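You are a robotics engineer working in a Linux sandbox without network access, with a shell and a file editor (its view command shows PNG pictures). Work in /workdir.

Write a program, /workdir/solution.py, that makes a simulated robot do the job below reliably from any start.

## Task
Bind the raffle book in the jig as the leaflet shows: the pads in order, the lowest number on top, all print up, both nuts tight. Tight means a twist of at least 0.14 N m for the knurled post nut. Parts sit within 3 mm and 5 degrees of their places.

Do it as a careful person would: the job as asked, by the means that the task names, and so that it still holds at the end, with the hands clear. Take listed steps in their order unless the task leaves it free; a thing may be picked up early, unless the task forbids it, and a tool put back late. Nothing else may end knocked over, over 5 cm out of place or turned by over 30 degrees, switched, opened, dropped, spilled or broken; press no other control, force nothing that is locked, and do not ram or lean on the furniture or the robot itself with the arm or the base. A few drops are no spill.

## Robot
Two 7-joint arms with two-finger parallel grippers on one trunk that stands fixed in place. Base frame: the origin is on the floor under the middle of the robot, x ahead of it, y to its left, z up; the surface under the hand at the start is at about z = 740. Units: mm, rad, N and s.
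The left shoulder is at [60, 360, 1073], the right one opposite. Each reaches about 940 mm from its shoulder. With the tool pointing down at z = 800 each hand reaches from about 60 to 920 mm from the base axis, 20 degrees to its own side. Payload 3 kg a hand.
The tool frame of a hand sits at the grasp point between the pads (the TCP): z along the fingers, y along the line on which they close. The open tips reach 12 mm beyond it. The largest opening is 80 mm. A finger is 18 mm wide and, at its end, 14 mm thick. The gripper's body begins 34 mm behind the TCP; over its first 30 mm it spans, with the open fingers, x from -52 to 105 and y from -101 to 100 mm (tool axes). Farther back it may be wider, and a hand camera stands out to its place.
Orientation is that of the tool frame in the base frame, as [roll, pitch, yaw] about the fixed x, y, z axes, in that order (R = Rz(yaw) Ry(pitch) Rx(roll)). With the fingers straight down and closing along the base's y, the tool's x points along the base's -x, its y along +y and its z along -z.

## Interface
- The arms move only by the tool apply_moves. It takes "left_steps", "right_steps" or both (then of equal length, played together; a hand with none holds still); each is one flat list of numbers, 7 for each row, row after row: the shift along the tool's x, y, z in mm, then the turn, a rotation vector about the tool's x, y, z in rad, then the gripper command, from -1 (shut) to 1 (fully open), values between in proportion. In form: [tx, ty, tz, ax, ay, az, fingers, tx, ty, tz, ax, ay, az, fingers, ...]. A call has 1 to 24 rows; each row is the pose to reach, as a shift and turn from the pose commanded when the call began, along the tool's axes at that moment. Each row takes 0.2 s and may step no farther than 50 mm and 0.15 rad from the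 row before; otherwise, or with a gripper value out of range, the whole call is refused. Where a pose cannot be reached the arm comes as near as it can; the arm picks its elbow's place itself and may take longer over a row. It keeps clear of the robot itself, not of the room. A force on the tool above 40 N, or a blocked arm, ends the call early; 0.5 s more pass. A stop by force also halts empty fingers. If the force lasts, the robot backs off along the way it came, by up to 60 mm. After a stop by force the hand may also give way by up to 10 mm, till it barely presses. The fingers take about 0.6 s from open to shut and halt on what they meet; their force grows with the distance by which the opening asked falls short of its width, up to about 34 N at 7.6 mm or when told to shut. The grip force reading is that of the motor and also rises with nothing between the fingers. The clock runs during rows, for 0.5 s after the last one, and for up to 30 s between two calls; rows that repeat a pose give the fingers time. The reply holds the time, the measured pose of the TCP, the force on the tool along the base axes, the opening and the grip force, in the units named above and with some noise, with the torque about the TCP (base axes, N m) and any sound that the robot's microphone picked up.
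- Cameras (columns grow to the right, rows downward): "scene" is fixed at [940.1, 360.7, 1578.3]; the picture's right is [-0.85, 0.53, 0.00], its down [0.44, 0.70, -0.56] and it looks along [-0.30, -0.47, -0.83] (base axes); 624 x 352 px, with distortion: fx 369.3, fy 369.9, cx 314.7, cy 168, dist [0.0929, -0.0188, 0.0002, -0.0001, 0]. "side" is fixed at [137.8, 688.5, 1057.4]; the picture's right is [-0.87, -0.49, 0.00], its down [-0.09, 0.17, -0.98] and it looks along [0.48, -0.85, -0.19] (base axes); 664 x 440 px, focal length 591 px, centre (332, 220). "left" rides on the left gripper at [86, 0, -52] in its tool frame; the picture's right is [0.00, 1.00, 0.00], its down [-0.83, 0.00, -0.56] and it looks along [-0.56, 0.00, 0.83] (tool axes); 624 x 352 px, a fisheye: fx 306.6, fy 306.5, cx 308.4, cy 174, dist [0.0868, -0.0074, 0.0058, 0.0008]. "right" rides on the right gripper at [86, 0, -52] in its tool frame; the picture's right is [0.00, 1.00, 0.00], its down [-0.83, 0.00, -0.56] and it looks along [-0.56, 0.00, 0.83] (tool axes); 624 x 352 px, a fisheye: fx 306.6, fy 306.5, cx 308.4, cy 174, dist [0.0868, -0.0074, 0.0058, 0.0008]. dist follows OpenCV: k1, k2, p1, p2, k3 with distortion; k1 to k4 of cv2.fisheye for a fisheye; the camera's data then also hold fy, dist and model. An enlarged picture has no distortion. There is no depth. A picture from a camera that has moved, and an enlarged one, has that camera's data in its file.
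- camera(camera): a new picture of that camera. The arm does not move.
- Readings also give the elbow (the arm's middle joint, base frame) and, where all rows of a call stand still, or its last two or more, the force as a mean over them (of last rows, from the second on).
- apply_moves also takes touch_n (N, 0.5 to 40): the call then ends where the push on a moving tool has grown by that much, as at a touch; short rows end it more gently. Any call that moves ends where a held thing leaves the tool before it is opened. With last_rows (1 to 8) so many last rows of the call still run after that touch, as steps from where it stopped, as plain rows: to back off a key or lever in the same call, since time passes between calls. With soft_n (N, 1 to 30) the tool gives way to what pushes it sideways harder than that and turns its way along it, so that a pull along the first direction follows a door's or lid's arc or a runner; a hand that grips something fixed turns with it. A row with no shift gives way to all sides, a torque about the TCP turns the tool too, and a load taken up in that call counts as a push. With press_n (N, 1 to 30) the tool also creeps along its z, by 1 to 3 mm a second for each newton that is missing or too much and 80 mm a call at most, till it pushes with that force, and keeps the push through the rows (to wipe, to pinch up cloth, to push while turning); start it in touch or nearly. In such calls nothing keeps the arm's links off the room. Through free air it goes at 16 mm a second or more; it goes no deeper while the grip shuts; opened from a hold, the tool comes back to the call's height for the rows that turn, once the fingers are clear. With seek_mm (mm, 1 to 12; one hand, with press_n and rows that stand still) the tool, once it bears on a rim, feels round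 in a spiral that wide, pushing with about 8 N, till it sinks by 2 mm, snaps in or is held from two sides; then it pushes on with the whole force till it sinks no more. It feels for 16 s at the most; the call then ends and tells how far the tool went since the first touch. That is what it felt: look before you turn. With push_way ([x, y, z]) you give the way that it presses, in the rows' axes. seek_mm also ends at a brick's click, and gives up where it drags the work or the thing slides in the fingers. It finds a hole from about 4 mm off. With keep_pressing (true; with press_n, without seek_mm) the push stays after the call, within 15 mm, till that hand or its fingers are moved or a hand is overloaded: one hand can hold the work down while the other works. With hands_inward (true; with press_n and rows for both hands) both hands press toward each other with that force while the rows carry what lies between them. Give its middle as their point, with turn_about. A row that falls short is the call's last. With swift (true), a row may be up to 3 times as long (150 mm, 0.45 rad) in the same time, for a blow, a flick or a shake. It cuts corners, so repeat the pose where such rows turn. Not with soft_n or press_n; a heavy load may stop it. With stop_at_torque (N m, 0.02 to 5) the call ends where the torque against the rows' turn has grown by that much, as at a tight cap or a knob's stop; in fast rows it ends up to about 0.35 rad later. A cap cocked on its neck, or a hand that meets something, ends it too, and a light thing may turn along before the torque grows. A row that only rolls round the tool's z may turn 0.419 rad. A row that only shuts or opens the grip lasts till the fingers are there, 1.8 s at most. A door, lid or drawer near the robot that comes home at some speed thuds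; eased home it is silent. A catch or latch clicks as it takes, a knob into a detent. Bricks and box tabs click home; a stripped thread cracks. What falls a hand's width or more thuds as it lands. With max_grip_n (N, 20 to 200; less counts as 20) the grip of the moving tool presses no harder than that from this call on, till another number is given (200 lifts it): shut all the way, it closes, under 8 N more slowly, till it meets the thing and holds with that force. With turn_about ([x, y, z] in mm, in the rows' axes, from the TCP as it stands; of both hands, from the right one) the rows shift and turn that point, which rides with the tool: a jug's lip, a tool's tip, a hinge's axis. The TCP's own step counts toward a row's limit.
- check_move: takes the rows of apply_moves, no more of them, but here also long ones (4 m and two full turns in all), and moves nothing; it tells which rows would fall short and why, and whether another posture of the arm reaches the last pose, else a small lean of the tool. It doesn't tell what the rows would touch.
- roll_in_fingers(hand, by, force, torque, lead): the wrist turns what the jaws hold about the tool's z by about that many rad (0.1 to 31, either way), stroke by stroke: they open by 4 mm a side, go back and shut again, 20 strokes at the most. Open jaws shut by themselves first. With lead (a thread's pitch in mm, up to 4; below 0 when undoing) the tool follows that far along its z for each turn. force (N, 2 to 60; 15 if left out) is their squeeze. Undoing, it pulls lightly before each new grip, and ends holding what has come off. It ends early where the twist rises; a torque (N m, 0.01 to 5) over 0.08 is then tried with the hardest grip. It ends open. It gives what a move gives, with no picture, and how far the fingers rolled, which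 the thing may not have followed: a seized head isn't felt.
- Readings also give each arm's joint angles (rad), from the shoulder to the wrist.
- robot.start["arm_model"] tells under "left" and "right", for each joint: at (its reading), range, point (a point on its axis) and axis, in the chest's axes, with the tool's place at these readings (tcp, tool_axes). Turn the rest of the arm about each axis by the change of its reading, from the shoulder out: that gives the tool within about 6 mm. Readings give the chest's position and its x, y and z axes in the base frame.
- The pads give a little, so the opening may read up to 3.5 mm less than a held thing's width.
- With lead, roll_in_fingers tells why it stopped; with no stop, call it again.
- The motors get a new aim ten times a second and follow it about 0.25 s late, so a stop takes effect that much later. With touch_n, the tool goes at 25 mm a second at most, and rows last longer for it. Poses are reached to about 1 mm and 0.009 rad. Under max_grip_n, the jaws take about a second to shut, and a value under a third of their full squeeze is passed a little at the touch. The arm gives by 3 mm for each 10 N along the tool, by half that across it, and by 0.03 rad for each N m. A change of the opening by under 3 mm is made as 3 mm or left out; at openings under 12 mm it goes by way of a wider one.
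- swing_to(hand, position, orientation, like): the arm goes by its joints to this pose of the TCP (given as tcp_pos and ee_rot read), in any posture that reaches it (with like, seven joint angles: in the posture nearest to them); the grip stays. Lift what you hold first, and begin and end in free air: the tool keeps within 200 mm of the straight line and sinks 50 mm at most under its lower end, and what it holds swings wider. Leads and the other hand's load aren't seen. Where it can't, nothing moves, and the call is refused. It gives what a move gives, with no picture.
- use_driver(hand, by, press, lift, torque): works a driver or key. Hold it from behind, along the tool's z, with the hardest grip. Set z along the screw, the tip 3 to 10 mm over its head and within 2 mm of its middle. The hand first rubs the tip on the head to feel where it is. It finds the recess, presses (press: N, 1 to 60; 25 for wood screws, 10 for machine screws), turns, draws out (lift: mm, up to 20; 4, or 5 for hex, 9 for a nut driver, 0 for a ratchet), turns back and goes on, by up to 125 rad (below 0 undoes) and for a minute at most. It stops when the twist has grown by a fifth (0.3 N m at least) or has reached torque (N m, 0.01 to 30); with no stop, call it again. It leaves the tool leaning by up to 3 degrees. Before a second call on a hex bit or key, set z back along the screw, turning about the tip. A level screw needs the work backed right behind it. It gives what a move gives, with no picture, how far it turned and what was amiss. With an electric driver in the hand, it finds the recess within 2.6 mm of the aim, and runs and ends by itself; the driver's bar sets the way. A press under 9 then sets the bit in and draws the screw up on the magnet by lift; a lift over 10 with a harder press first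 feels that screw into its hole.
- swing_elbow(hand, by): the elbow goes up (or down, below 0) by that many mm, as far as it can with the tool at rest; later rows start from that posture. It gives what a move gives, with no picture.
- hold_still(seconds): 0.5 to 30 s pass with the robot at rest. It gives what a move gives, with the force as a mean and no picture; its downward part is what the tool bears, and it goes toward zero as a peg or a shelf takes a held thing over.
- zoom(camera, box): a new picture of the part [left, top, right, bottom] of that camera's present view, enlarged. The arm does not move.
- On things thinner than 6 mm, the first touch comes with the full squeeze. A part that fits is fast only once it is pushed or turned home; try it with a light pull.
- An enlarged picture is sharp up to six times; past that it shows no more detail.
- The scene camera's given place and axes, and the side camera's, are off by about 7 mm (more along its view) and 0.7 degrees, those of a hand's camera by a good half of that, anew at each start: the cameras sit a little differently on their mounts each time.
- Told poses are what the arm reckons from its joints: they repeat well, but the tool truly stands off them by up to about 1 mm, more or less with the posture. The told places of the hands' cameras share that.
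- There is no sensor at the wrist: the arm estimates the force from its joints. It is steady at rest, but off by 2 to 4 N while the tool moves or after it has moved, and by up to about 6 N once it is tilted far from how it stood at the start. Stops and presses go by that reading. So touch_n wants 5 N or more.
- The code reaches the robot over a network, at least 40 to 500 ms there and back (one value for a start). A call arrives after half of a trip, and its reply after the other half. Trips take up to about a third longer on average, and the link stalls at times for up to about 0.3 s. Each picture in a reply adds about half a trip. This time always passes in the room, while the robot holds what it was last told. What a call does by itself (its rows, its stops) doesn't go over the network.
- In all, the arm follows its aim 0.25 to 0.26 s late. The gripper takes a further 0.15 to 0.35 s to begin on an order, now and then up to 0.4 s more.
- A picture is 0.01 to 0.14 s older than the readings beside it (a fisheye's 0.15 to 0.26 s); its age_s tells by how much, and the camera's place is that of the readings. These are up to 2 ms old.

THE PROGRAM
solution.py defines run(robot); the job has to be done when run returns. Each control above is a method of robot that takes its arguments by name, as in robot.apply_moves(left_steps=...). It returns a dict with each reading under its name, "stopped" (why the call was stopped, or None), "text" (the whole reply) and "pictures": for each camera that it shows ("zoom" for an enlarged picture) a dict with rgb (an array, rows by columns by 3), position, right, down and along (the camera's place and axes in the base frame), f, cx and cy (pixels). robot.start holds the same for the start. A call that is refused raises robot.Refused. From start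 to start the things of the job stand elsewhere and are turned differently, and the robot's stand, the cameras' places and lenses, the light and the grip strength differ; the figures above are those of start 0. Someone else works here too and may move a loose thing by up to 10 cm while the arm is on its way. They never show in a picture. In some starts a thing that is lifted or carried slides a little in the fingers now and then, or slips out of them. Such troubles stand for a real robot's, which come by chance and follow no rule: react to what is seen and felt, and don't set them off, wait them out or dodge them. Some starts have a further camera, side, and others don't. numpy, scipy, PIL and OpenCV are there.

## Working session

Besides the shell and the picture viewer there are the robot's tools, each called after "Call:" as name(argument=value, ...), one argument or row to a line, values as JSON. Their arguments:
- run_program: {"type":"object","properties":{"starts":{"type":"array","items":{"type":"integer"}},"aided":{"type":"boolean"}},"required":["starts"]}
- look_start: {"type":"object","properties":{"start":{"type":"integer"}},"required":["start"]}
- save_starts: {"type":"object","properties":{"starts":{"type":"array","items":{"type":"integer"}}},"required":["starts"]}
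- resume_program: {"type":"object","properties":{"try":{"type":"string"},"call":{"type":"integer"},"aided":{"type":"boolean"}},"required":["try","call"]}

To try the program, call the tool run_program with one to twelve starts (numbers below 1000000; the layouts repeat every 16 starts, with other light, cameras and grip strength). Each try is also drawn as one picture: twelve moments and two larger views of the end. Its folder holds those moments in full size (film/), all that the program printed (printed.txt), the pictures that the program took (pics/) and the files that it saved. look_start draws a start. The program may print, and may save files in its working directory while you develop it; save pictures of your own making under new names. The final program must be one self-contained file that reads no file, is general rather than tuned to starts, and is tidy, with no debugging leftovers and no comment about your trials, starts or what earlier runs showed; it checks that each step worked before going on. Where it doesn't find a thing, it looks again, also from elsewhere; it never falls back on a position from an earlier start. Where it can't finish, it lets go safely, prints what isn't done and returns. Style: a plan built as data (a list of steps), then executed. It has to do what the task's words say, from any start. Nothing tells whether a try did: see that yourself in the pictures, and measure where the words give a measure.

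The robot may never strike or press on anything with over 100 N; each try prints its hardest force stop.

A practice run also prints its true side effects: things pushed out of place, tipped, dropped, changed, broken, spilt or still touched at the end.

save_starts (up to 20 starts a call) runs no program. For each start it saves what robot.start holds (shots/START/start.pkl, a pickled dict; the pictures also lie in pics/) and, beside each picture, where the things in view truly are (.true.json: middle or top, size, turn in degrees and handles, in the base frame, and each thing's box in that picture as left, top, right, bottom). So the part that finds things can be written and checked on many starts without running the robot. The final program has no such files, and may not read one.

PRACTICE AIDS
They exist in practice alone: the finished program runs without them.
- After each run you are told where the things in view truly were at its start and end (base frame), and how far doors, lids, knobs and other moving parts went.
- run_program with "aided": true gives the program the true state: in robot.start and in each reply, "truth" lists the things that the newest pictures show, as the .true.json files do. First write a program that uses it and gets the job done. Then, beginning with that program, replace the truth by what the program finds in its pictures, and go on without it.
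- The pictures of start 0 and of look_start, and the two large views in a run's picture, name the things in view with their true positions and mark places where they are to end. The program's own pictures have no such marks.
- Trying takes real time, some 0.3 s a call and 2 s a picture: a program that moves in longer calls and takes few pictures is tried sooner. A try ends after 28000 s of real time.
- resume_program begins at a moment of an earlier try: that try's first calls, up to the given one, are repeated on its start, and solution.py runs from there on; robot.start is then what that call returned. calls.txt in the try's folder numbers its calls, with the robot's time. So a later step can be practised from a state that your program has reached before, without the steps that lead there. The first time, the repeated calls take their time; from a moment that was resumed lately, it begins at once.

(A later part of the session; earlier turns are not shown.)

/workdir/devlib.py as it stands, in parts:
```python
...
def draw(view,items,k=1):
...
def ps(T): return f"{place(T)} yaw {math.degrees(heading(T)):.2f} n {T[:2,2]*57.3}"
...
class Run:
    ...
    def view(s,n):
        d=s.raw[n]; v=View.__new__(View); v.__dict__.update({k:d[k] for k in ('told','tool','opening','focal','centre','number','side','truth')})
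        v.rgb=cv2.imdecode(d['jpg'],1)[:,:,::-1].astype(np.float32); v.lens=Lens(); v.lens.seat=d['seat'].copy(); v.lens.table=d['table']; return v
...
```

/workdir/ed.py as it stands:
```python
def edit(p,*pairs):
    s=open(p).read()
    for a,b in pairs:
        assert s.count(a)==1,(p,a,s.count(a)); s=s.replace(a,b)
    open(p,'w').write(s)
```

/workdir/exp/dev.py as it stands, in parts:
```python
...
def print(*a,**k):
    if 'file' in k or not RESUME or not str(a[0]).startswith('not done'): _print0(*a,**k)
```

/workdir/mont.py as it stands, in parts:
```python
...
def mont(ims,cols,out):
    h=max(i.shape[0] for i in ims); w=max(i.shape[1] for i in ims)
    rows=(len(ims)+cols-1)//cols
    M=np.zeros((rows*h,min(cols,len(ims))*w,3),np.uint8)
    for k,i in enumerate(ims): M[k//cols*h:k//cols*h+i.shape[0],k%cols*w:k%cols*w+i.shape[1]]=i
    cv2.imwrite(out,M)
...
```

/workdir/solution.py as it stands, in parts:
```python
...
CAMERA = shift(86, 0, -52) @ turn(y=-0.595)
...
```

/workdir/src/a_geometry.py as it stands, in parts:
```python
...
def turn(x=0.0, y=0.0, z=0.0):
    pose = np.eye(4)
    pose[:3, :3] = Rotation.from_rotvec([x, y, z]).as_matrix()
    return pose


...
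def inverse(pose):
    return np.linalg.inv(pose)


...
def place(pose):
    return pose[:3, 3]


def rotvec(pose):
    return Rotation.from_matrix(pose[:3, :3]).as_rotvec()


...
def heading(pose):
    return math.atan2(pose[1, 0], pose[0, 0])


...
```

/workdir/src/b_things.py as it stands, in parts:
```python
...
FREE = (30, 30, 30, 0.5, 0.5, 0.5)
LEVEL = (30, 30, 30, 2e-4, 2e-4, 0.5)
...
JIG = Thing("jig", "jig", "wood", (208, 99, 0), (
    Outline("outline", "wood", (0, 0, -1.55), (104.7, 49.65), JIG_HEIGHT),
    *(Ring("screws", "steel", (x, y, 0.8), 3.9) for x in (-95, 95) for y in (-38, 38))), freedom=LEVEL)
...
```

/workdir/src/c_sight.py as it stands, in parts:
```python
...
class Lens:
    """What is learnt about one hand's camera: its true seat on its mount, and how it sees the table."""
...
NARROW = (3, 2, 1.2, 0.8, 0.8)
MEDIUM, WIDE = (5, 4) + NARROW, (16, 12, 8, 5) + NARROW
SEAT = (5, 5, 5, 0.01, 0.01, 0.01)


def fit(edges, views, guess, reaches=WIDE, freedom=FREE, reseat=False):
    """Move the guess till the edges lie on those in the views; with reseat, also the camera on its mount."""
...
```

```bash
cd /workdir && cat mont.py; cat > t41.py <<'EOF'
from devlib import *
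R=Run('037_start130'); f=R.fits[1]; print(f['views'],ps(f['guess']),ps(f['pose']))
lens=Lens(); vs=[R.view(n) for n in f['views']]
lens.table=vs[0].lens.table
for v in vs: v.lens=lens
a=fit(JIG.edges,vs,f['guess'],WIDE,LEVEL,reseat=True); print(ps(a.pose),a.support,place(lens.seat),rotvec(lens.seat)*1000)
a=fit(JIG.edges,vs,a.pose,NARROW,LEVEL,reseat=True); print(ps(a.pose),a.support,place(lens.seat),rotvec(lens.seat)*1000)
ims=[draw(v,[(JIG.edges,a.pose,(255,255,0))]) for v in vs]
mont(ims,3,'v/a.png')
for i in range(3):
    a=fit(JIG.edges,vs,a.pose,WIDE,LEVEL,reseat=True); print(ps(a.pose),a.support,place(lens.seat),rotvec(lens.seat)*1000)
EOF
python t41.py; grep -h 'calibrate T' runs/0[23]*/log.txt | cut -c30-160 | awk '{print}' | head -100
```

```text
import sys,glob,cv2,numpy as np
def mont(ims,cols,out):
    h=max(i.shape[0] for i in ims); w=max(i.shape[1] for i in ims)
    rows=(len(ims)+cols-1)//cols
    M=np.zeros((rows*h,min(cols,len(ims))*w,3),np.uint8)
    for k,i in enumerate(ims): M[k//cols*h:k//cols*h+i.shape[0],k%cols*w:k%cols*w+i.shape[1]]=i
    cv2.imwrite(out,M)
if __name__=='__main__':
    out=sys.argv[1]; cols=int(sys.argv[2]); ims=[]
    for f in sys.argv[3:]:
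        i=cv2.imread(f); cv2.putText(i,f.split('/')[-1][:-4],(4,14),0,0.5,(255,255,0),1); ims.append(i)
    mont(ims,cols,out)
[3, 4, 5, 6, 7, 8, 9, 10] [ 604. -116.  752.] yaw -90.00 n [0. 0.] [ 603.86 -119.76  753.  ] yaw -92.06 n [ 0.02 -0.  ]
[ 603.86 -119.77  753.01] yaw -92.06 n [ 0.02 -0.  ] {'outline': 0.7115384615384616, 'screws': 0.609375} [-0.61 -4.45  5.39] [ -5.55 -10.93  26.46]
[ 603.86 -119.77  753.  ] yaw -92.05 n [ 0.04 -0.01] {'outline': 0.7155448717948718, 'screws': 0.61328125} [-0.58 -4.52  5.38] [ -5.75 -11.04  26.35]
[ 603.86 -119.77  753.01] yaw -92.07 n [ 0.05 -0.01] {'outline': 0.7155448717948718, 'screws': 0.609375} [-0.61 -4.44  5.38] [ -5.49 -10.94  26.5 ]
[ 603.87 -119.78  753.02] yaw -92.07 n [ 0.07 -0.01] {'outline': 0.7171474358974359, 'screws': 0.607421875} [-0.61 -4.44  5.37] [ -5.49 -10.95  26.54]
[ 603.87 -119.78  753.02] yaw -92.08 n [ 0.09 -0.02] {'outline': 0.7163461538461539, 'screws': 0.60546875} [-0.61 -4.43  5.37] [ -5.46 -10.96  26.59]
ue [605.32  30.2  752.98] yaw -89.78 n [-0.02 -0.03] seat [-5.31  4.11  3.17] [-1.46 -8.51  0.9 ] cpu 0.7
ue [605.16  30.34 752.53] yaw -89.84 n [-0.01 -0.03] seat [ 2.79  2.97 12.48] [-1.74 11.71  0.74] cpu 0.8
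ue [605.   -70.73 753.91] yaw -88.82 n [-0.02  0.07] seat [-3.97  0.04 -3.34] [ -4.5    2.45 -13.7 ] cpu 0.7
ue [604.9  -70.31 751.57] yaw -89.98 n [0.   0.01] seat [ 2.84  0.52 -0.81] [3.7  3.09 5.52] cpu 0.7
ue [ 605.57 -170.87  752.11] yaw -90.54 n [-0.02 -0.04] seat [ 0.11 -2.34  0.7 ] [1.91 0.26 5.49] cpu 0.8
ue [ 604.48 -170.22  752.93] yaw -90.41 n [0.   0.02] seat [1.05 4.87 3.27] [-10.43  -1.91   5.36] cpu 0.8
ue [ 604.4  -120.8   752.21] yaw -89.79 n [-0.01  0.03] seat [-2.33  3.56 -8.53] [-12.29   1.78  -1.82] cpu 0.7
ue [ 604.52 -119.89  752.21] yaw -89.97 n [-0.   -0.02] seat [-1.69  1.66 -4.29] [-1.45  0.39 -2.62] cpu 0.7
ue [605.27 -21.09 752.28] yaw -90.00 n [-0.01  0.07] seat [-1.21  1.4   1.12] [ 2.35 -4.2  -3.24] cpu 0.7
ue [604.22 -20.59 752.7 ] yaw -89.85 n [0.03 0.05] seat [-0.9   0.96 -5.6 ] [1.18 4.45 0.03] cpu 0.7
ue [ 655.51 -169.51  753.24] yaw -89.58 n [ 0.02 -0.05] seat [-1.97  0.67  1.35] [-0.79 -0.48 -6.55] cpu 0.7
ue [ 655.53 -170.85  752.64] yaw -90.25 n [-0.01 -0.02] seat [ 1.99  3.07 -4.08] [ 7.56 -6.71  2.7 ] cpu 0.7
ue [605.12 -20.65 753.05] yaw -90.26 n [0.02 0.03] seat [-1.65 -0.52 -4.56] [ 7.39 -2.18  8.96] cpu 0.7
ue [605.04 -20.46 752.36] yaw -91.03 n [ 0.02 -0.  ] seat [ 5.46 -0.5  -1.88] [ 5.51 -3.22 14.57] cpu 0.7
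ue [654.91 -19.88 753.05] yaw -90.03 n [-0.02  0.06] seat [5.24 2.58 1.33] [ 2.37 -5.21  2.81] cpu 0.7
ue [654.58 -20.36 752.69] yaw -89.76 n [0.02 0.04] seat [-1.32  3.45 -3.83] [-0.67  1.36 -1.09] cpu 0.7
ue [ 604.87 -120.05  752.8 ] yaw -89.88 n [-0.03  0.  ] seat [-1.72  2.3   2.5 ] [-6.22 -0.28  0.34] cpu 0.7
ue [ 605.04 -119.47  752.62] yaw -90.39 n [-0.03  0.  ] seat [0.24 3.18 1.24] [ 0.2  -4.07  9.78] cpu 0.7
ue [ 604.85 -119.29  751.42] yaw -92.29 n [ 0.   -0.02] seat [ 3.26 -1.47  1.56] [-6.8  -6.81 30.13] cpu 0.7
ue [ 605.37 -120.02  752.55] yaw -90.90 n [ 0.01 -0.02] seat [ 0.61 -1.98 11.49] [-2.59 -6.5  12.37] cpu 0.8
ue [ 654.53 -120.9   752.68] yaw -90.01 n [-0.02  0.05] seat [ 3.16 -0.97  2.9 ] [-1.69 -2.36 -0.68] cpu 0.8
ue [ 654.62 -121.12  753.03] yaw -90.69 n [-0.03 -0.02] seat [-0.28 -2.88 -0.32] [ 4.58 -3.08 12.52] cpu 0.7
ue [604.85 -19.74 753.37] yaw -89.99 n [-0.04 -0.02] seat [-4.48 -3.44  2.31] [10.06 -1.22 -1.15] cpu 0.8
ue [604.7  -19.86 751.88] yaw -89.86 n [-0.01 -0.04] seat [-3.55 -1.29 -0.68] [ 3.65  1.57 -7.38] cpu 0.8
ue [ 654.9  -170.85  752.35] yaw -90.30 n [ 0.   -0.02] seat [0.42 3.72 0.38] [6.03 6.28 4.64] cpu 0.8
ue [ 654.88 -170.6   752.58] yaw -90.16 n [-0.06  0.03] seat [4.54 0.76 0.3 ] [-11.7    0.44   0.82] cpu 0.8
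ue [ 604.85 -119.86  752.53] yaw -90.41 n [ 0.02 -0.02] seat [-0.43  1.39  6.77] [ 4.99 -6.72  1.95] cpu 0.8
ue [ 604.64 -120.04  753.03] yaw -90.17 n [-0.04  0.  ] seat [-0.2   1.78  2.8 ] [-2.88 -8.14  1.59] cpu 0.8
ue [605.18 -70.55 752.67] yaw -89.76 n [-0.01  0.01] seat [-5.92  3.2   4.89] [-0.39  2.71 -2.36] cpu 0.8
ue [604.87 -71.01 751.32] yaw -89.65 n [0.02 0.01] seat [  1.9   -3.62 -10.37] [ -0.61  -5.51 -10.61] cpu 0.8
ue [ 605.2  -119.68  752.78] yaw -89.88 n [0.02 0.02] seat [-2.81  2.13  0.18] [10.39 -6.09 -5.38] cpu 0.8
ue [ 605.14 -120.42  753.15] yaw -90.06 n [0.02 0.  ] seat [ 4.42  0.93 -2.8 ] [11.26 -4.67  5.92] cpu 0.8
ue [605.14 -20.24 752.47] yaw -89.83 n [ 0.01 -0.04] seat [ 0.15  1.87 -3.57] [ 2.8   2.12 -2.85] cpu 0.8
ue [604.81 -19.97 752.13] yaw -90.52 n [ 0.04 -0.07] seat [ 3.22 -0.52  4.45] [ 1.82 -4.32  7.78] cpu 0.8
ue [655.48 -20.73 752.9 ] yaw -90.12 n [0.01 0.02] seat [-4.55  2.32  3.59] [-10.52  -0.47   0.91] cpu 0.7
ue [655.1  -20.43 752.81] yaw -90.09 n [0.01 0.01] seat [-2.78 -5.69  2.24] [-4.72 -4.78 -0.82] cpu 0.8
ue [605.19  30.19 752.39] yaw -89.79 n [-0.   -0.06] seat [ 1.3  -5.19 -5.  ] [ 1.52 -8.58 -1.05] cpu 0.7
ue [605.55  30.63 752.7 ] yaw -90.17 n [-0.02 -0.04] seat [1.04 3.66 1.47] [-1.01  1.95 -8.98] cpu 0.8
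ue [ 605.01 -120.17  752.07] yaw -90.27 n [0.03 0.07] seat [ 3.51 -0.75  1.22] [ 3.02  4.19 -0.21] cpu 0.8
ue [ 604.56 -120.85  751.62] yaw -90.12 n [ 0.03 -0.03] seat [ 3.83  1.12 -0.77] [ 7.14 -0.88  7.62] cpu 0.8
ue [604.11 -70.32 751.86] yaw -90.30 n [-0.01 -0.01] seat [-2.86  6.01  3.14] [-9.45 -0.44 13.1 ] cpu 0.8
ue [604.83 -70.79 752.43] yaw -89.79 n [0.02 0.02] seat [-3.29  2.07  0.83] [ 5.98 -1.42 -3.21] cpu 0.8
ue [ 604.67 -170.83  752.1 ] yaw -89.99 n [ 0.02 -0.01] seat [ 1.26 -0.37  5.12] [ 3.01 -4.16 -2.6 ] cpu 0.8
ue [ 604.66 -171.21  752.77] yaw -90.09 n [0.01 0.04] seat [4.3  1.91 3.24] [2.23 3.05 5.23] cpu 0.8
ue [ 604.39 -120.29  752.49] yaw -89.97 n [0.05 0.02] seat [-3.3  -0.3   1.32] [-4.44  4.95 -1.51] cpu 1.0
ue [ 605.26 -120.59  753.14] yaw -90.06 n [-0.01  0.01] seat [-2.2  -1.72  2.77] [-3.69 -0.79  0.32] cpu 1.0
ue [ 604.95 -120.6   752.02] yaw -89.65 n [0.02 0.  ] seat [ 0.49 -0.42 -3.35] [3.31 2.52 0.54] cpu 1.0
ue [ 604.55 -120.46  751.87] yaw -89.58 n [0.06 0.02] seat [ 0.27 -2.09  3.65] [ 7.24 -1.96 -8.95] cpu 1.0
ue [ 605.18 -120.27  752.15] yaw -89.46 n [-0.    0.05] seat [ 0.21 -1.4   0.42] [  3.82  -0.77 -11.02] cpu 0.9
ue [ 604.75 -120.24  752.7 ] yaw -89.97 n [ 0.05 -0.03] seat [-0.14  3.92 -2.96] [ 6.44 -2.13 -7.21] cpu 1.0
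ue [ 605.03 -120.54  752.16] yaw -89.97 n [0.03 0.01] seat [ 0.38 -1.34  0.19] [ 0.35 -1.14 -1.56] cpu 0.9
ue [ 604.97 -119.68  752.44] yaw -89.95 n [ 0.05 -0.02] seat [ 0.78 -2.58  0.32] [ 4.64 -0.66  3.01] cpu 0.9
ue [ 655.13 -120.43  752.5 ] yaw -90.23 n [0.03 0.01] seat [-2.91  0.35 -1.34] [2.13 4.51 2.09] cpu 1.1
ue [ 654.55 -119.41  752.  ] yaw -90.17 n [ 0.07 -0.03] seat [ 0.83 -1.26  4.34] [4.63 3.1  2.37] cpu 1.0
ue [605.11 -20.27 752.69] yaw -89.91 n [0.01 0.02] seat [ 3.84  5.13 12.47] [-11.4  -12.01   1.2 ] cpu 1.0
ue [604.91 -20.04 751.88] yaw -89.87 n [0.03 0.02] seat [-2.29 -0.81 -1.86] [  5.01  -1.84 -11.16] cpu 1.0
ue [ 655.08 -171.23  752.74] yaw -90.19 n [-0.01 -0.  ] seat [2.67 2.33 4.17] [-0.86  1.79 -3.71] cpu 1.0
ue [ 655.66 -170.36  751.86] yaw -90.10 n [-0.04  0.04] seat [-0.31  3.27  5.82] [ 3.37 -7.8   3.69] cpu 0.9
ue [ 604.71 -120.36  752.28] yaw -90.01 n [ 0.05 -0.03] seat [-1.27  1.31  7.23] [2.15 4.73 0.45] cpu 0.9
ue [ 605.03 -119.96  752.29] yaw -89.94 n [ 0.04 -0.  ] seat [ 2.93  0.87 -2.52] [-5.07  2.03 -6.05] cpu 1.0
ue [605.15 -69.95 752.57] yaw -90.04 n [-0.02 -0.04] seat [ 1.06  0.34 -3.16] [ 3.04 -9.81 -2.48] cpu 1.0
ue [605.83 -69.05 752.08] yaw -89.73 n [-0.03 -0.01] seat [-1.96 -2.31  8.61] [-5.68  4.03 -3.16] cpu 0.9
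ue [ 605.24 -120.7   752.4 ] yaw -90.29 n [-0.01  0.05] seat [ 2.18  1.46 -3.64] [-2.14 -2.75  1.17] cpu 1.0
ue [ 605.38 -120.21  752.6 ] yaw -90.29 n [0.01 0.06] seat [2.47 2.21 2.2 ] [ 2.5  -2.52 -1.63] cpu 0.9
ue [604.82 -20.16 751.9 ] yaw -90.54 n [ 0.03 -0.05] seat [1.48 1.79 0.06] [-6.29  0.37  7.2 ] cpu 1.0
ue [604.87 -20.18 752.68] yaw -90.10 n [-0.   -0.07] seat [ 2.43 -3.21  5.23] [-0.64  1.8  -0.67] cpu 1.0
ue [654.8  -21.69 752.55] yaw -90.01 n [0.02 0.08] seat [ 0.67 -0.93  5.39] [-5.1   6.43  5.88] cpu 0.9
ue [654.28 -21.16 751.8 ] yaw -89.76 n [0.07 0.08] seat [-1.1   1.48  4.95] [-5.15  5.72 -3.24] cpu 0.9
ue [605.37  29.6  752.76] yaw -90.30 n [-0.01 -0.04] seat [ 2.24  1.07 -1.01] [-6.41  6.01  4.82] cpu 1.0
ue [605.64  29.81 753.13] yaw -90.32 n [-0.01 -0.01] seat [-2.44  0.76 -1.06] [-1.23  4.11  1.54] cpu 1.0
ue [ 604.71 -121.    751.16] yaw -89.70 n [0.03 0.09] seat [ 1.22 -0.96 -0.01] [-3.02 -6.53 -6.03] cpu 1.1
ue [ 605.52 -119.78  752.15] yaw -89.65 n [ 0.01 -0.02] seat [ 1.19  1.1  -1.52] [5.89 2.9  0.58] cpu 1.2
ue [605.52 -71.   752.55] yaw -89.80 n [-0.01  0.04] seat [ 0.97 -0.37  5.99] [ 0.03  6.54 -0.57] cpu 1.0
ue [604.99 -70.36 752.63] yaw -89.96 n [-0.01  0.03] seat [1.01 1.15 3.99] [ 1.71 -0.85 -1.97] cpu 1.1
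ue [ 605.25 -170.54  752.42] yaw -89.58 n [-0.    0.02] seat [-0.59 -0.85 -4.03] [ 2.61 -2.57  2.57] cpu 1.1
ue [ 605.39 -170.48  752.95] yaw -89.59 n [-0.03  0.03] seat [-0.96 -1.11 -4.67] [ 1.05 -1.88  3.25] cpu 1.2
ue [ 605.21 -170.59  752.23] yaw -89.55 n [-0.01  0.04] seat [-0.66 -1.27 -3.89] [ 1.71 -3.12  2.13] cpu 1.0
ue [ 605.2  -170.58  752.93] yaw -89.27 n [-0.03  0.02] seat [-0.91  0.43 -4.7 ] [ 6.23 -1.72 -2.19] cpu 1.1
ue [ 606.07 -170.28  752.47] yaw -90.03 n [-0.04  0.03] seat [ 1.91 -0.27  5.44] [-3.41 -4.38 -2.45] cpu 1.0
ue [ 605.74 -120.28  752.29] yaw -89.43 n [-0.   -0.01] seat [-0.22  0.6  -2.79] [ -0.15   7.71 -18.75] cpu 1.1
ue [ 605.16 -120.19  751.82] yaw -90.05 n [-0.01 -0.02] seat [-4.87  4.49  4.26] [-5.74  1.5  -0.55] cpu 1.0
ue [ 604.15 -120.73  752.13] yaw -90.06 n [0.03 0.01] seat [1.66 0.68 4.03] [5.45 5.02 0.44] cpu 1.2
ue [ 604.5  -120.22  751.84] yaw -90.05 n [-0.02 -0.01] seat [0.53 3.25 1.21] [-1.85 -0.91  2.4 ] cpu 1.1
ue [ 603.87 -119.77  752.97] yaw -92.05 n [ 0.04 -0.01] seat [-0.59 -4.55  5.42] [ -5.82 -11.01  26.32] cpu 1.1
ue [ 604.78 -119.61  752.57] yaw -90.30 n [-0.02  0.01] seat [ 0.84 -0.11 -1.11] [ 4.05 -0.34 10.62] cpu 1.0
ue [ 604.79 -120.28  752.48] yaw -90.01 n [-0.    0.01] seat [1.81 1.71 2.47] [-3.18 -4.17 -3.99] cpu 1.1
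ue [ 604.51 -120.02  752.16] yaw -90.21 n [0. 0.] seat [-5.41  0.79  1.28] [-2.93  8.91  0.75] cpu 1.1
ue [ 655.2  -121.01  752.14] yaw -90.15 n [-0.01  0.01] seat [-1.71  6.46  2.14] [-0.81 -8.04  6.19] cpu 1.1
ue [ 655.44 -119.81  752.52] yaw -90.02 n [-0.02  0.03] seat [-1.25  1.54 -1.71] [-0.86 -2.62  0.93] cpu 1.1
ue [605.64 -19.86 752.43] yaw -90.06 n [-0.04 -0.01] seat [ 7.93 -0.38 11.59] [-1.36 -6.74 -1.87] cpu 1.1
ue [604.99 -20.32 752.35] yaw -90.42 n [-0.01 -0.02] seat [0.03 2.88 2.52] [ 6.38 -6.19 11.06] cpu 1.1
ue [ 654.64 -170.28  752.21] yaw -89.96 n [ 0.03 -0.03] seat [ 1.88  2.6  -1.85] [ 4.83 -7.38 -3.28] cpu 1.0
ue [ 654.83 -169.78  751.88] yaw -89.78 n [0.04 0.  ] seat [1.54 0.73 6.08] [-3.03  1.19 -4.15] cpu 1.0
ue [ 604.34 -119.23  752.13] yaw -90.20 n [ 0.01 -0.04] seat [ 2.79 -1.07 -7.18] [-4.41  1.6  -6.41] cpu 1.1
ue [ 604.8  -119.75  752.61] yaw -89.79 n [-0.02 -0.02] seat [-2.29 -3.3   4.58] [-4.74 -0.24  3.61] cpu 1.0
```

View /workdir/v/a.png

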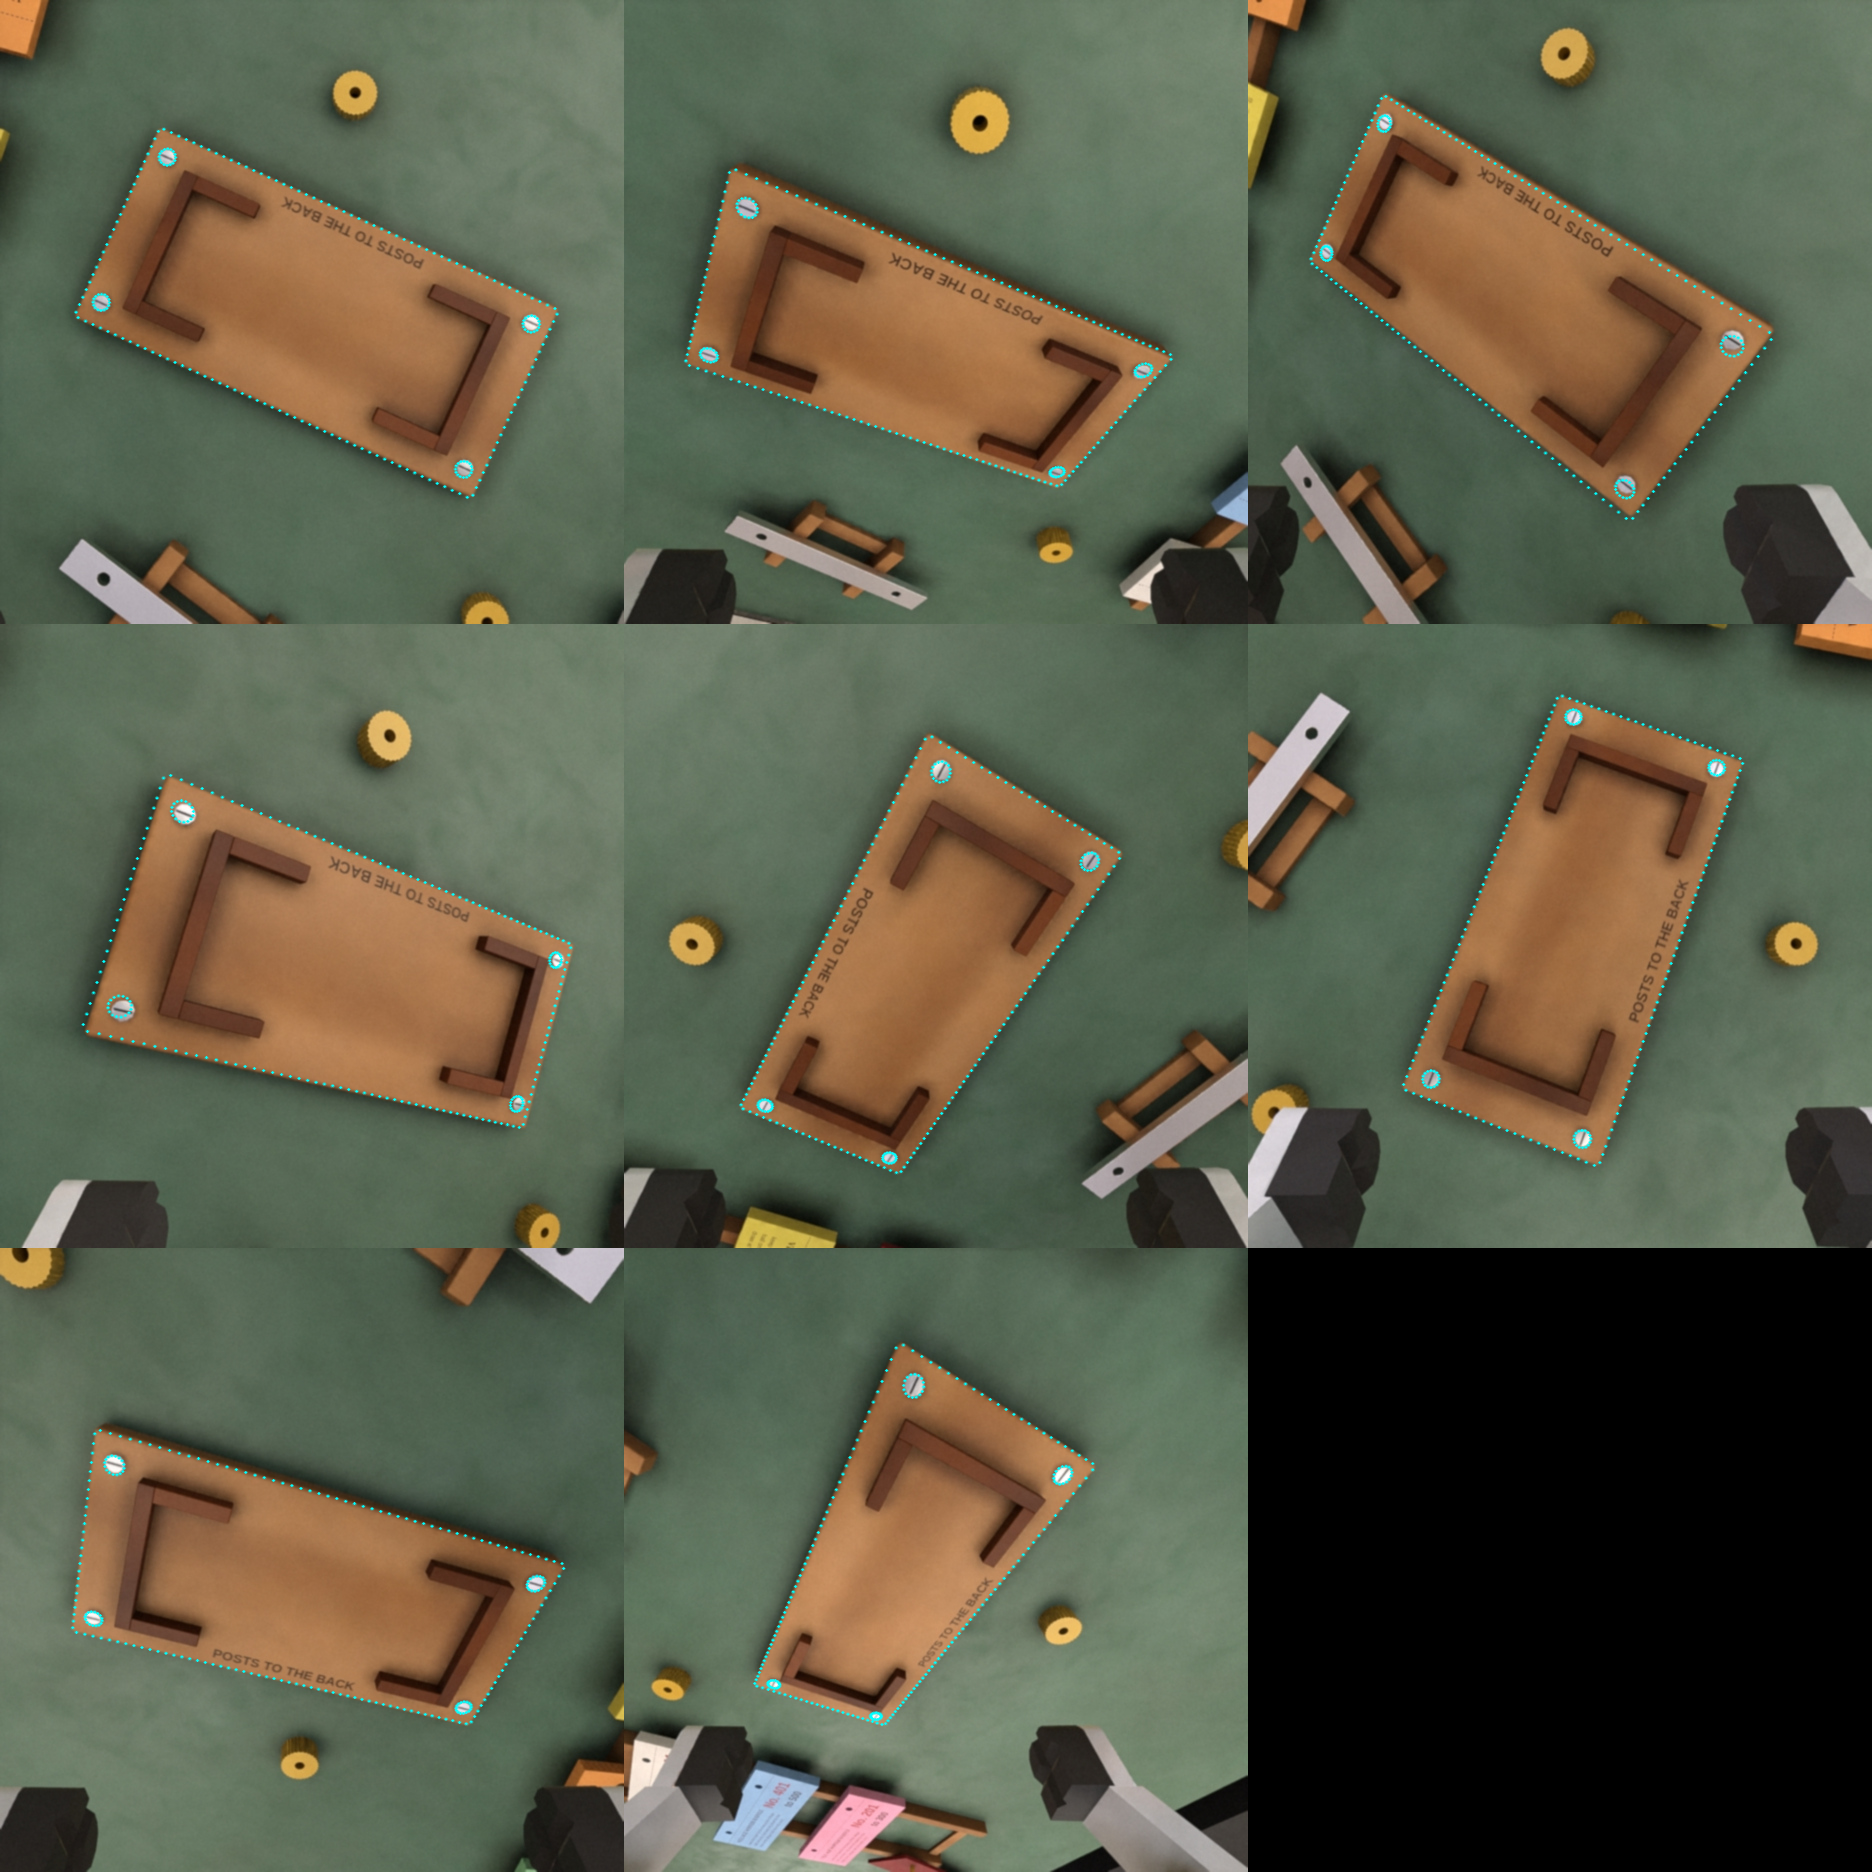

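```bash
cd /workdir && grep 'calibrate T' runs/0[23]*/log.txt | grep -E 'yaw -(9[1-9]|88)' | cut -c1-170; cat > t41.py <<'EOF'
from devlib import *
import sys
for name,k in (('037_start130',1),):
    R=Run(name); f=R.fits[k]
    lens=Lens(); vs=[R.view(n) for n in f['views']]
    lens.table=vs[0].lens.table
    for v in vs: v.lens=lens
    pose=f['guess']
    for r in WIDE:
        a=fit(JIG.edges,vs,pose,(r,),LEVEL,reseat=True); pose=a.pose; print(r,ps(a.pose),{k:round(x,2) for k,x in a.support.items()},place(lens.seat),rotvec(lens.seat)*1000)
    # per view free fits with the seat at identity
    lens.seat=np.eye(4)
    for v in vs:
        a=fit(JIG.edges,[v],f['pose'],MEDIUM,FREE); print(v.number,ps(a.pose),a.support)
    for yaw in (0,1,2,3):
        lens.seat=turn(z=0.026-yaw*.0174)
        a=fit(JIG.edges,vs,f['pose']@turn(z=yaw*.0174),NARROW,LEVEL,reseat=True); print('start',yaw,ps(a.pose),{k:round(x,2) for k,x in a.support.items()},place(lens.seat),rotvec(lens.seat)*1000)
EOF
python t41.py
```

```text
runs/020_start14/log.txt:[ 24 t  42.5] => calibrate True [605.   -70.73 753.91] yaw -88.82 n [-0.02  0.07] seat [-3.97  0.04 -3.34] [ -4.5    2.45 -13.7 ] cpu 0.7
runs/020_start26/log.txt:[ 44 t  82.7] => calibrate True [605.04 -20.46 752.36] yaw -91.03 n [ 0.02 -0.  ] seat [ 5.46 -0.5  -1.88] [ 5.51 -3.22 14.57] cpu 0.7
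runs/020_start9/log.txt:[ 24 t  43.3] => calibrate True [ 604.85 -119.29  751.42] yaw -92.29 n [ 0.   -0.02] seat [ 3.26 -1.47  1.56] [-6.8  -6.81 30.13] cpu 0.7
runs/037_start130/log.txt:[ 24 t  43.4] => calibrate True [ 603.87 -119.77  752.97] yaw -92.05 n [ 0.04 -0.01] seat [-0.59 -4.55  5.42] [ -5.82 -11.01  26.32] cpu 1.1
16 [ 603.74 -119.57  753.25] yaw -91.78 n [-0. -0.] {'outline': 0.64} [-1.42 -3.56  4.93] [-3.19 -8.7  23.12]
12 [ 603.75 -119.59  753.28] yaw -92.08 n [ 0. -0.] {'outline': 0.7} [-1.08 -4.22  4.82] [-5.08 -9.72 27.44]
8 [ 603.78 -119.6   753.26] yaw -92.26 n [ 0. -0.] {'outline': 0.73} [-0.9  -4.32  4.91] [ -5.35 -10.34  30.49]
5 [ 603.81 -119.61  753.25] yaw -92.26 n [ 0.   -0.01] {'outline': 0.73, 'screws': 0.6} [-0.89 -4.21  5.09] [ -5.06 -10.33  30.12]
3 [ 603.82 -119.66  753.17] yaw -92.16 n [ 0.01 -0.01] {'outline': 0.75, 'screws': 0.62} [-0.8  -4.2   5.26] [ -4.92 -10.46  28.08]
2 [ 603.83 -119.71  753.07] yaw -92.12 n [ 0.02 -0.01] {'outline': 0.75, 'screws': 0.62} [-0.73 -4.32  5.37] [ -5.19 -10.61  27.39]
1.2 [ 603.85 -119.75  753.05] yaw -92.10 n [ 0.03 -0.01] {'outline': 0.71, 'screws': 0.61} [-0.67 -4.38  5.38] [ -5.35 -10.76  26.97]
0.8 [ 603.86 -119.77  753.03] yaw -92.08 n [ 0.05 -0.02] {'outline': 0.71, 'screws': 0.61} [-0.63 -4.41  5.38] [ -5.42 -10.89  26.71]
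0.8 [ 603.87 -119.78  753.02] yaw -92.07 n [ 0.07 -0.02] {'outline': 0.71, 'screws': 0.61} [-0.6  -4.45  5.37] [ -5.51 -10.98  26.52]
3 [ 603.86 -114.18  758.09] yaw -90.30 n [0.41 0.14] {'outline': 1.0, 'screws': 0.953125}
4 [ 602.96 -117.14  758.71] yaw -90.55 n [0.35 0.05] {'outline': 1.0, 'screws': 1.0}
5 [ 602.04 -114.46  755.68] yaw -90.55 n [0.3  0.08] {'outline': 1.0, 'screws': 1.0}
6 [ 606.86 -117.17  760.46] yaw -90.19 n [ 0.25 -0.38] {'outline': 0.9871794871794872, 'screws': 0.90625}
7 [ 607.2  -118.21  759.9 ] yaw -90.40 n [ 0.48 -0.22] {'outline': 1.0, 'screws': 0.96875}
8 [ 599.3  -117.83  757.17] yaw -90.68 n [-0.14  0.1 ] {'outline': 1.0, 'screws': 1.0}
9 [ 604.82 -122.97  759.05] yaw -90.64 n [ 0.21 -0.23] {'outline': 0.9935897435897436, 'screws': 0.984375}
10 [ 601.6  -121.48  759.37] yaw -90.55 n [ 0.02 -0.02] {'outline': 0.9743589743589743, 'screws': 0.890625}
start 0 [ 603.61 -119.73  752.15] yaw -93.68 n [ 0.03 -0.  ] {'outline': 0.54, 'screws': 0.48} [-0.78 -3.39  5.18] [ -2.67 -10.32  57.48]
start 1 [ 603.63 -119.7   751.99] yaw -93.63 n [ 0.03 -0.  ] {'outline': 0.53, 'screws': 0.5} [-0.85 -3.56  5.33] [ -3.23 -10.11  56.65]
start 2 [ 603.66 -119.66  751.94] yaw -93.63 n [ 0.03 -0.  ] {'outline': 0.52, 'screws': 0.5} [-0.92 -3.55  5.38] [-3.31 -9.86 56.56]
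start 3 [ 603.7  -119.65  751.9 ] yaw -93.63 n [ 0.03 -0.01] {'outline': 0.5, 'screws': 0.46} [-1.05 -3.48  5.3 ] [-3.34 -9.29 56.84]
```

```bash
cd /workdir && cat > t42.py <<'EOF'
from devlib import *
import sys,glob,devlib
part=int(sys.argv[1]); out={}
priors={'now':(5,5,5,.01,.01,.01),'r1':(5,5,5,.01,.01,.001),'r.3':(5,5,5,.01,.01,.0003),'r.1':(5,5,5,.01,.01,.0001),'all.3':(.2,.2,.2,.0003,.0003,.0003),'all.1':(.07,.07,.07,.0001,.0001,.0001),'all1':(.6,.6,.6,.001,.001,.0003)}
names=[f.split('/')[1] for f in sorted(glob.glob('runs/02[01]_*/fits.pkl')+glob.glob('runs/03[67]_*/fits.pkl'))][part::2]
for name in names:
    R=Run(name); cal=[f for f in R.fits.values() if len(f['views'])>2][::2]
    for f in cal:
        lens=Lens(); vs=[R.view(n) for n in f['views']]; lens.table=vs[0].lens.table
        for v in vs: v.lens=lens
        for k,p in priors.items():
            devlib.SEAT=p; lens.seat=np.eye(4)
            a=fit(JIG.edges,vs,f['guess'],WIDE,LEVEL,reseat=True); a=fit(JIG.edges,vs,a.pose,NARROW,LEVEL,reseat=True)
            out[name,vs[0].side,f['n'],k]=(a.pose,a.support,lens.seat)
pickle.dump(out,open(f'/tmp/cal{part}.pkl','wb'))
EOF
(python t42.py 0 & python t42.py 1; wait); cat > t43.py <<'EOF'
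from devlib import *
D={**pickle.load(open('/tmp/cal0.pkl','rb')),**pickle.load(open('/tmp/cal1.pkl','rb'))}
for k in dict.fromkeys(x[3] for x in D):
    rows=[]
    for key,(p,s,seat) in D.items():
        if key[3]!=k: continue
        e=place(p)-[round((p[0,3]-5)/50)*50+5,round((p[1,3]+20)/50)*50-20.3,752.4]
        rows.append([*e,math.degrees(heading(p))+90,s['outline'],s['screws'],rotvec(seat)[2]*1000])
    rows=np.array(rows); print(f'{k:6}',len(rows),'sd',rows[:,[0,1,2,3,6]].std(0),'max',abs(rows[:,:4]).max(0),'support',rows[:,4:6].mean(0),rows[:,4:6].min(0))
EOF
python t43.py
```

```text
now    95 sd [0.41 0.5  0.46 0.44 7.03] max [1.14 1.39 1.51 2.28] support [0.91 0.86] [0.7  0.61]
r1     95 sd [0.4  0.51 0.46 0.28 3.34] max [1.08 1.39 1.34 1.2 ] support [0.91 0.86] [0.67 0.56]
r.3    95 sd [0.4  0.52 0.45 0.26 0.52] max [1.06 1.38 1.23 0.63] support [0.91 0.85] [0.66 0.54]
r.1    95 sd [0.4  0.52 0.45 0.27 0.06] max [1.06 1.38 1.22 0.68] support [0.91 0.85] [0.65 0.55]
all.3  95 sd [1.54 0.92 1.38 0.26 0.52] max [9.48 5.16 6.61 0.63] support [0.83 0.76] [0.21 0.07]
all.1  95 sd [2.41 2.15 2.64 0.29 0.04] max [10.79  8.11  9.37  0.7 ] support [0.48 0.4 ] [0.16 0.06]
all1   95 sd [0.41 0.63 0.53 0.26 0.53] max [1.07 3.58 2.67 0.63] support [0.91 0.85] [0.46 0.26]
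```

```bash
cd /workdir && cat > t44.py <<'EOF'
from devlib import *
R=Run('037_start130')
for n in (3,5,20,21,22,23,24,25,76,77,78,80):
    v=R.view(n); d=inverse(v.tool@CAMERA)@v.told; print(n,v.side,place(d),rotvec(d),v.centre,round(v.focal),v.rgb.shape)
EOF
python t44.py
```

```text
3 right [ 0.65  0.3  -0.73] [-0.   -0.    1.57] [311.1 312.8] 787 (624, 624, 3)
5 right [ 0.54  0.36 -1.  ] [-0.   -0.    1.57] [247.8 288.3] 529 (624, 624, 3)
20 left [ 0.9  -0.57 -2.25] [-0.   -0.    1.57] [311.1 311.3] 445 (624, 624, 3)
21 left [ 0.44 -0.35 -2.08] [-0.   -0.    1.57] [171.8 414.7] 367 (624, 624, 3)
22 left [ 0.69 -0.57 -2.11] [-0.   -0.    1.57] [147.2 407.5] 354 (624, 624, 3)
23 left [ 0.03 -0.53 -1.74] [-0.   -0.    1.57] [168.7 292.6] 304 (624, 624, 3)
24 left [ 0.65 -0.26 -2.06] [-0.   -0.    1.57] [168.7 291.1] 304 (624, 624, 3)
25 left [ 0.68 -0.49 -2.01] [-0.   -0.    1.57] [173.1 427.4] 366 (624, 624, 3)
76 right [ 0.47  0.69 -0.88] [-0.   -0.    1.57] [348.2 385.2] 268 (624, 624, 3)
77 right [ 0.99  0.9  -1.39] [ 0.   -0.    1.57] [305.  248.3] 1136 (624, 624, 3)
78 right [ 0.35  0.69 -0.65] [ 0.   -0.    1.57] [ 308.5 -175.1] 1265 (624, 624, 3)
80 right [ 0.35  0.74 -0.78] [-0.   -0.    1.57] [353.6 383.3] 268 (624, 624, 3)
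```

```bash
cd /workdir && python - <<'EOF'
from ed import edit
edit('src/c_sight.py',('''SEAT = (5, 5, 5, 0.01, 0.01, 0.01)
''','''
# How far a fit may move the camera on its mount. Its roll is hard to tell from a turn of the jig, so it is held.
SEAT = (5, 5, 5, 0.01, 0.01, 0.0004)
'''))
EOF
cat build.py; python build.py; wc solution.py; python -m pyflakes solution.py 2>&1 | head; awk 'length>120' solution.py; grep -n '#' solution.py | grep -v '# ----' ; grep -n 'print(\|open(\|pickle\|import' solution.py; rm -rf src_old4; cp -r src src_old4
```

```text
import glob,sys
parts=sorted(glob.glob('/workdir/src/[a-y]_*.py'))+[a for a in sys.argv[1:] if '=' not in a]
text='\n'.join(open(f).read().rstrip('\n')+'\n' for f in parts)
text+=''.join(a+'\n' for a in sys.argv[1:] if '=' in a)
open('/workdir/solution.py','w').write(text); compile(text,'solution.py','exec')
 1622  8757 72089 solution.py
python3.13: No module named pyflakes
95:# Brightness, log(red / green) and log(blue / green), each less that of the table; then their spreads.
117:# How far a fit may move a pose: mm along, and rad about, its own axes.
453:# How far a fit may move the camera on its mount. Its roll is hard to tell from a turn of the jig, so it is held.
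946:# Distance, yaw, tilt and sideways tilt of the views of the jig; x, y and yaw of the views of the table.
951:# The back board enters with one corner first, which is then drawn against the fences. Each row gives that
952:# corner's distance from its place along and across the board, its height, and the board's roll and pitch.
959:# The jaws meet a nut on eight flats. While it runs free they stay shut on two of these. Once it is seated its
960:# corners force them apart, which takes a twist of 7.9 mm times the grip: 0.2 N m or more at the full grip.
6:import contextlib
7:import copy
8:import functools
9:import itertools
10:import math
11:from dataclasses import dataclass
13:import cv2
14:import numpy as np
15:from scipy.spatial.transform import Rotation
354:def footprint(size, angle, grow):
377:            face = footprint(thing.size, angle, -1)
378:            rim = footprint(thing.size, angle, 9) - footprint(thing.size, angle, 3)
501:def shows_print(view, thing, pose):
980:def pushed_open(widths):
1186:                return thing.settled(pose), thing.kind in ("pad", "cover") and not shows_print(view, thing, pose)
1305:            room = footprint((thing.size[0] + 20, thing.size[1] + (20 if thing is NUT else 50)), yaw, 0)
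1562:            if np.diff(widths).max() > TWITCH and pushed_open(self.stroke(arm, FULL_GRIP, PULL_UP)):
1594:                print(f"{step.title}: {trouble}")
1609:                print(f"take the hands clear: {trouble}")
1610:        print("not done: take the hands clear")
1622:            print(f"not done: {step.title}")
```

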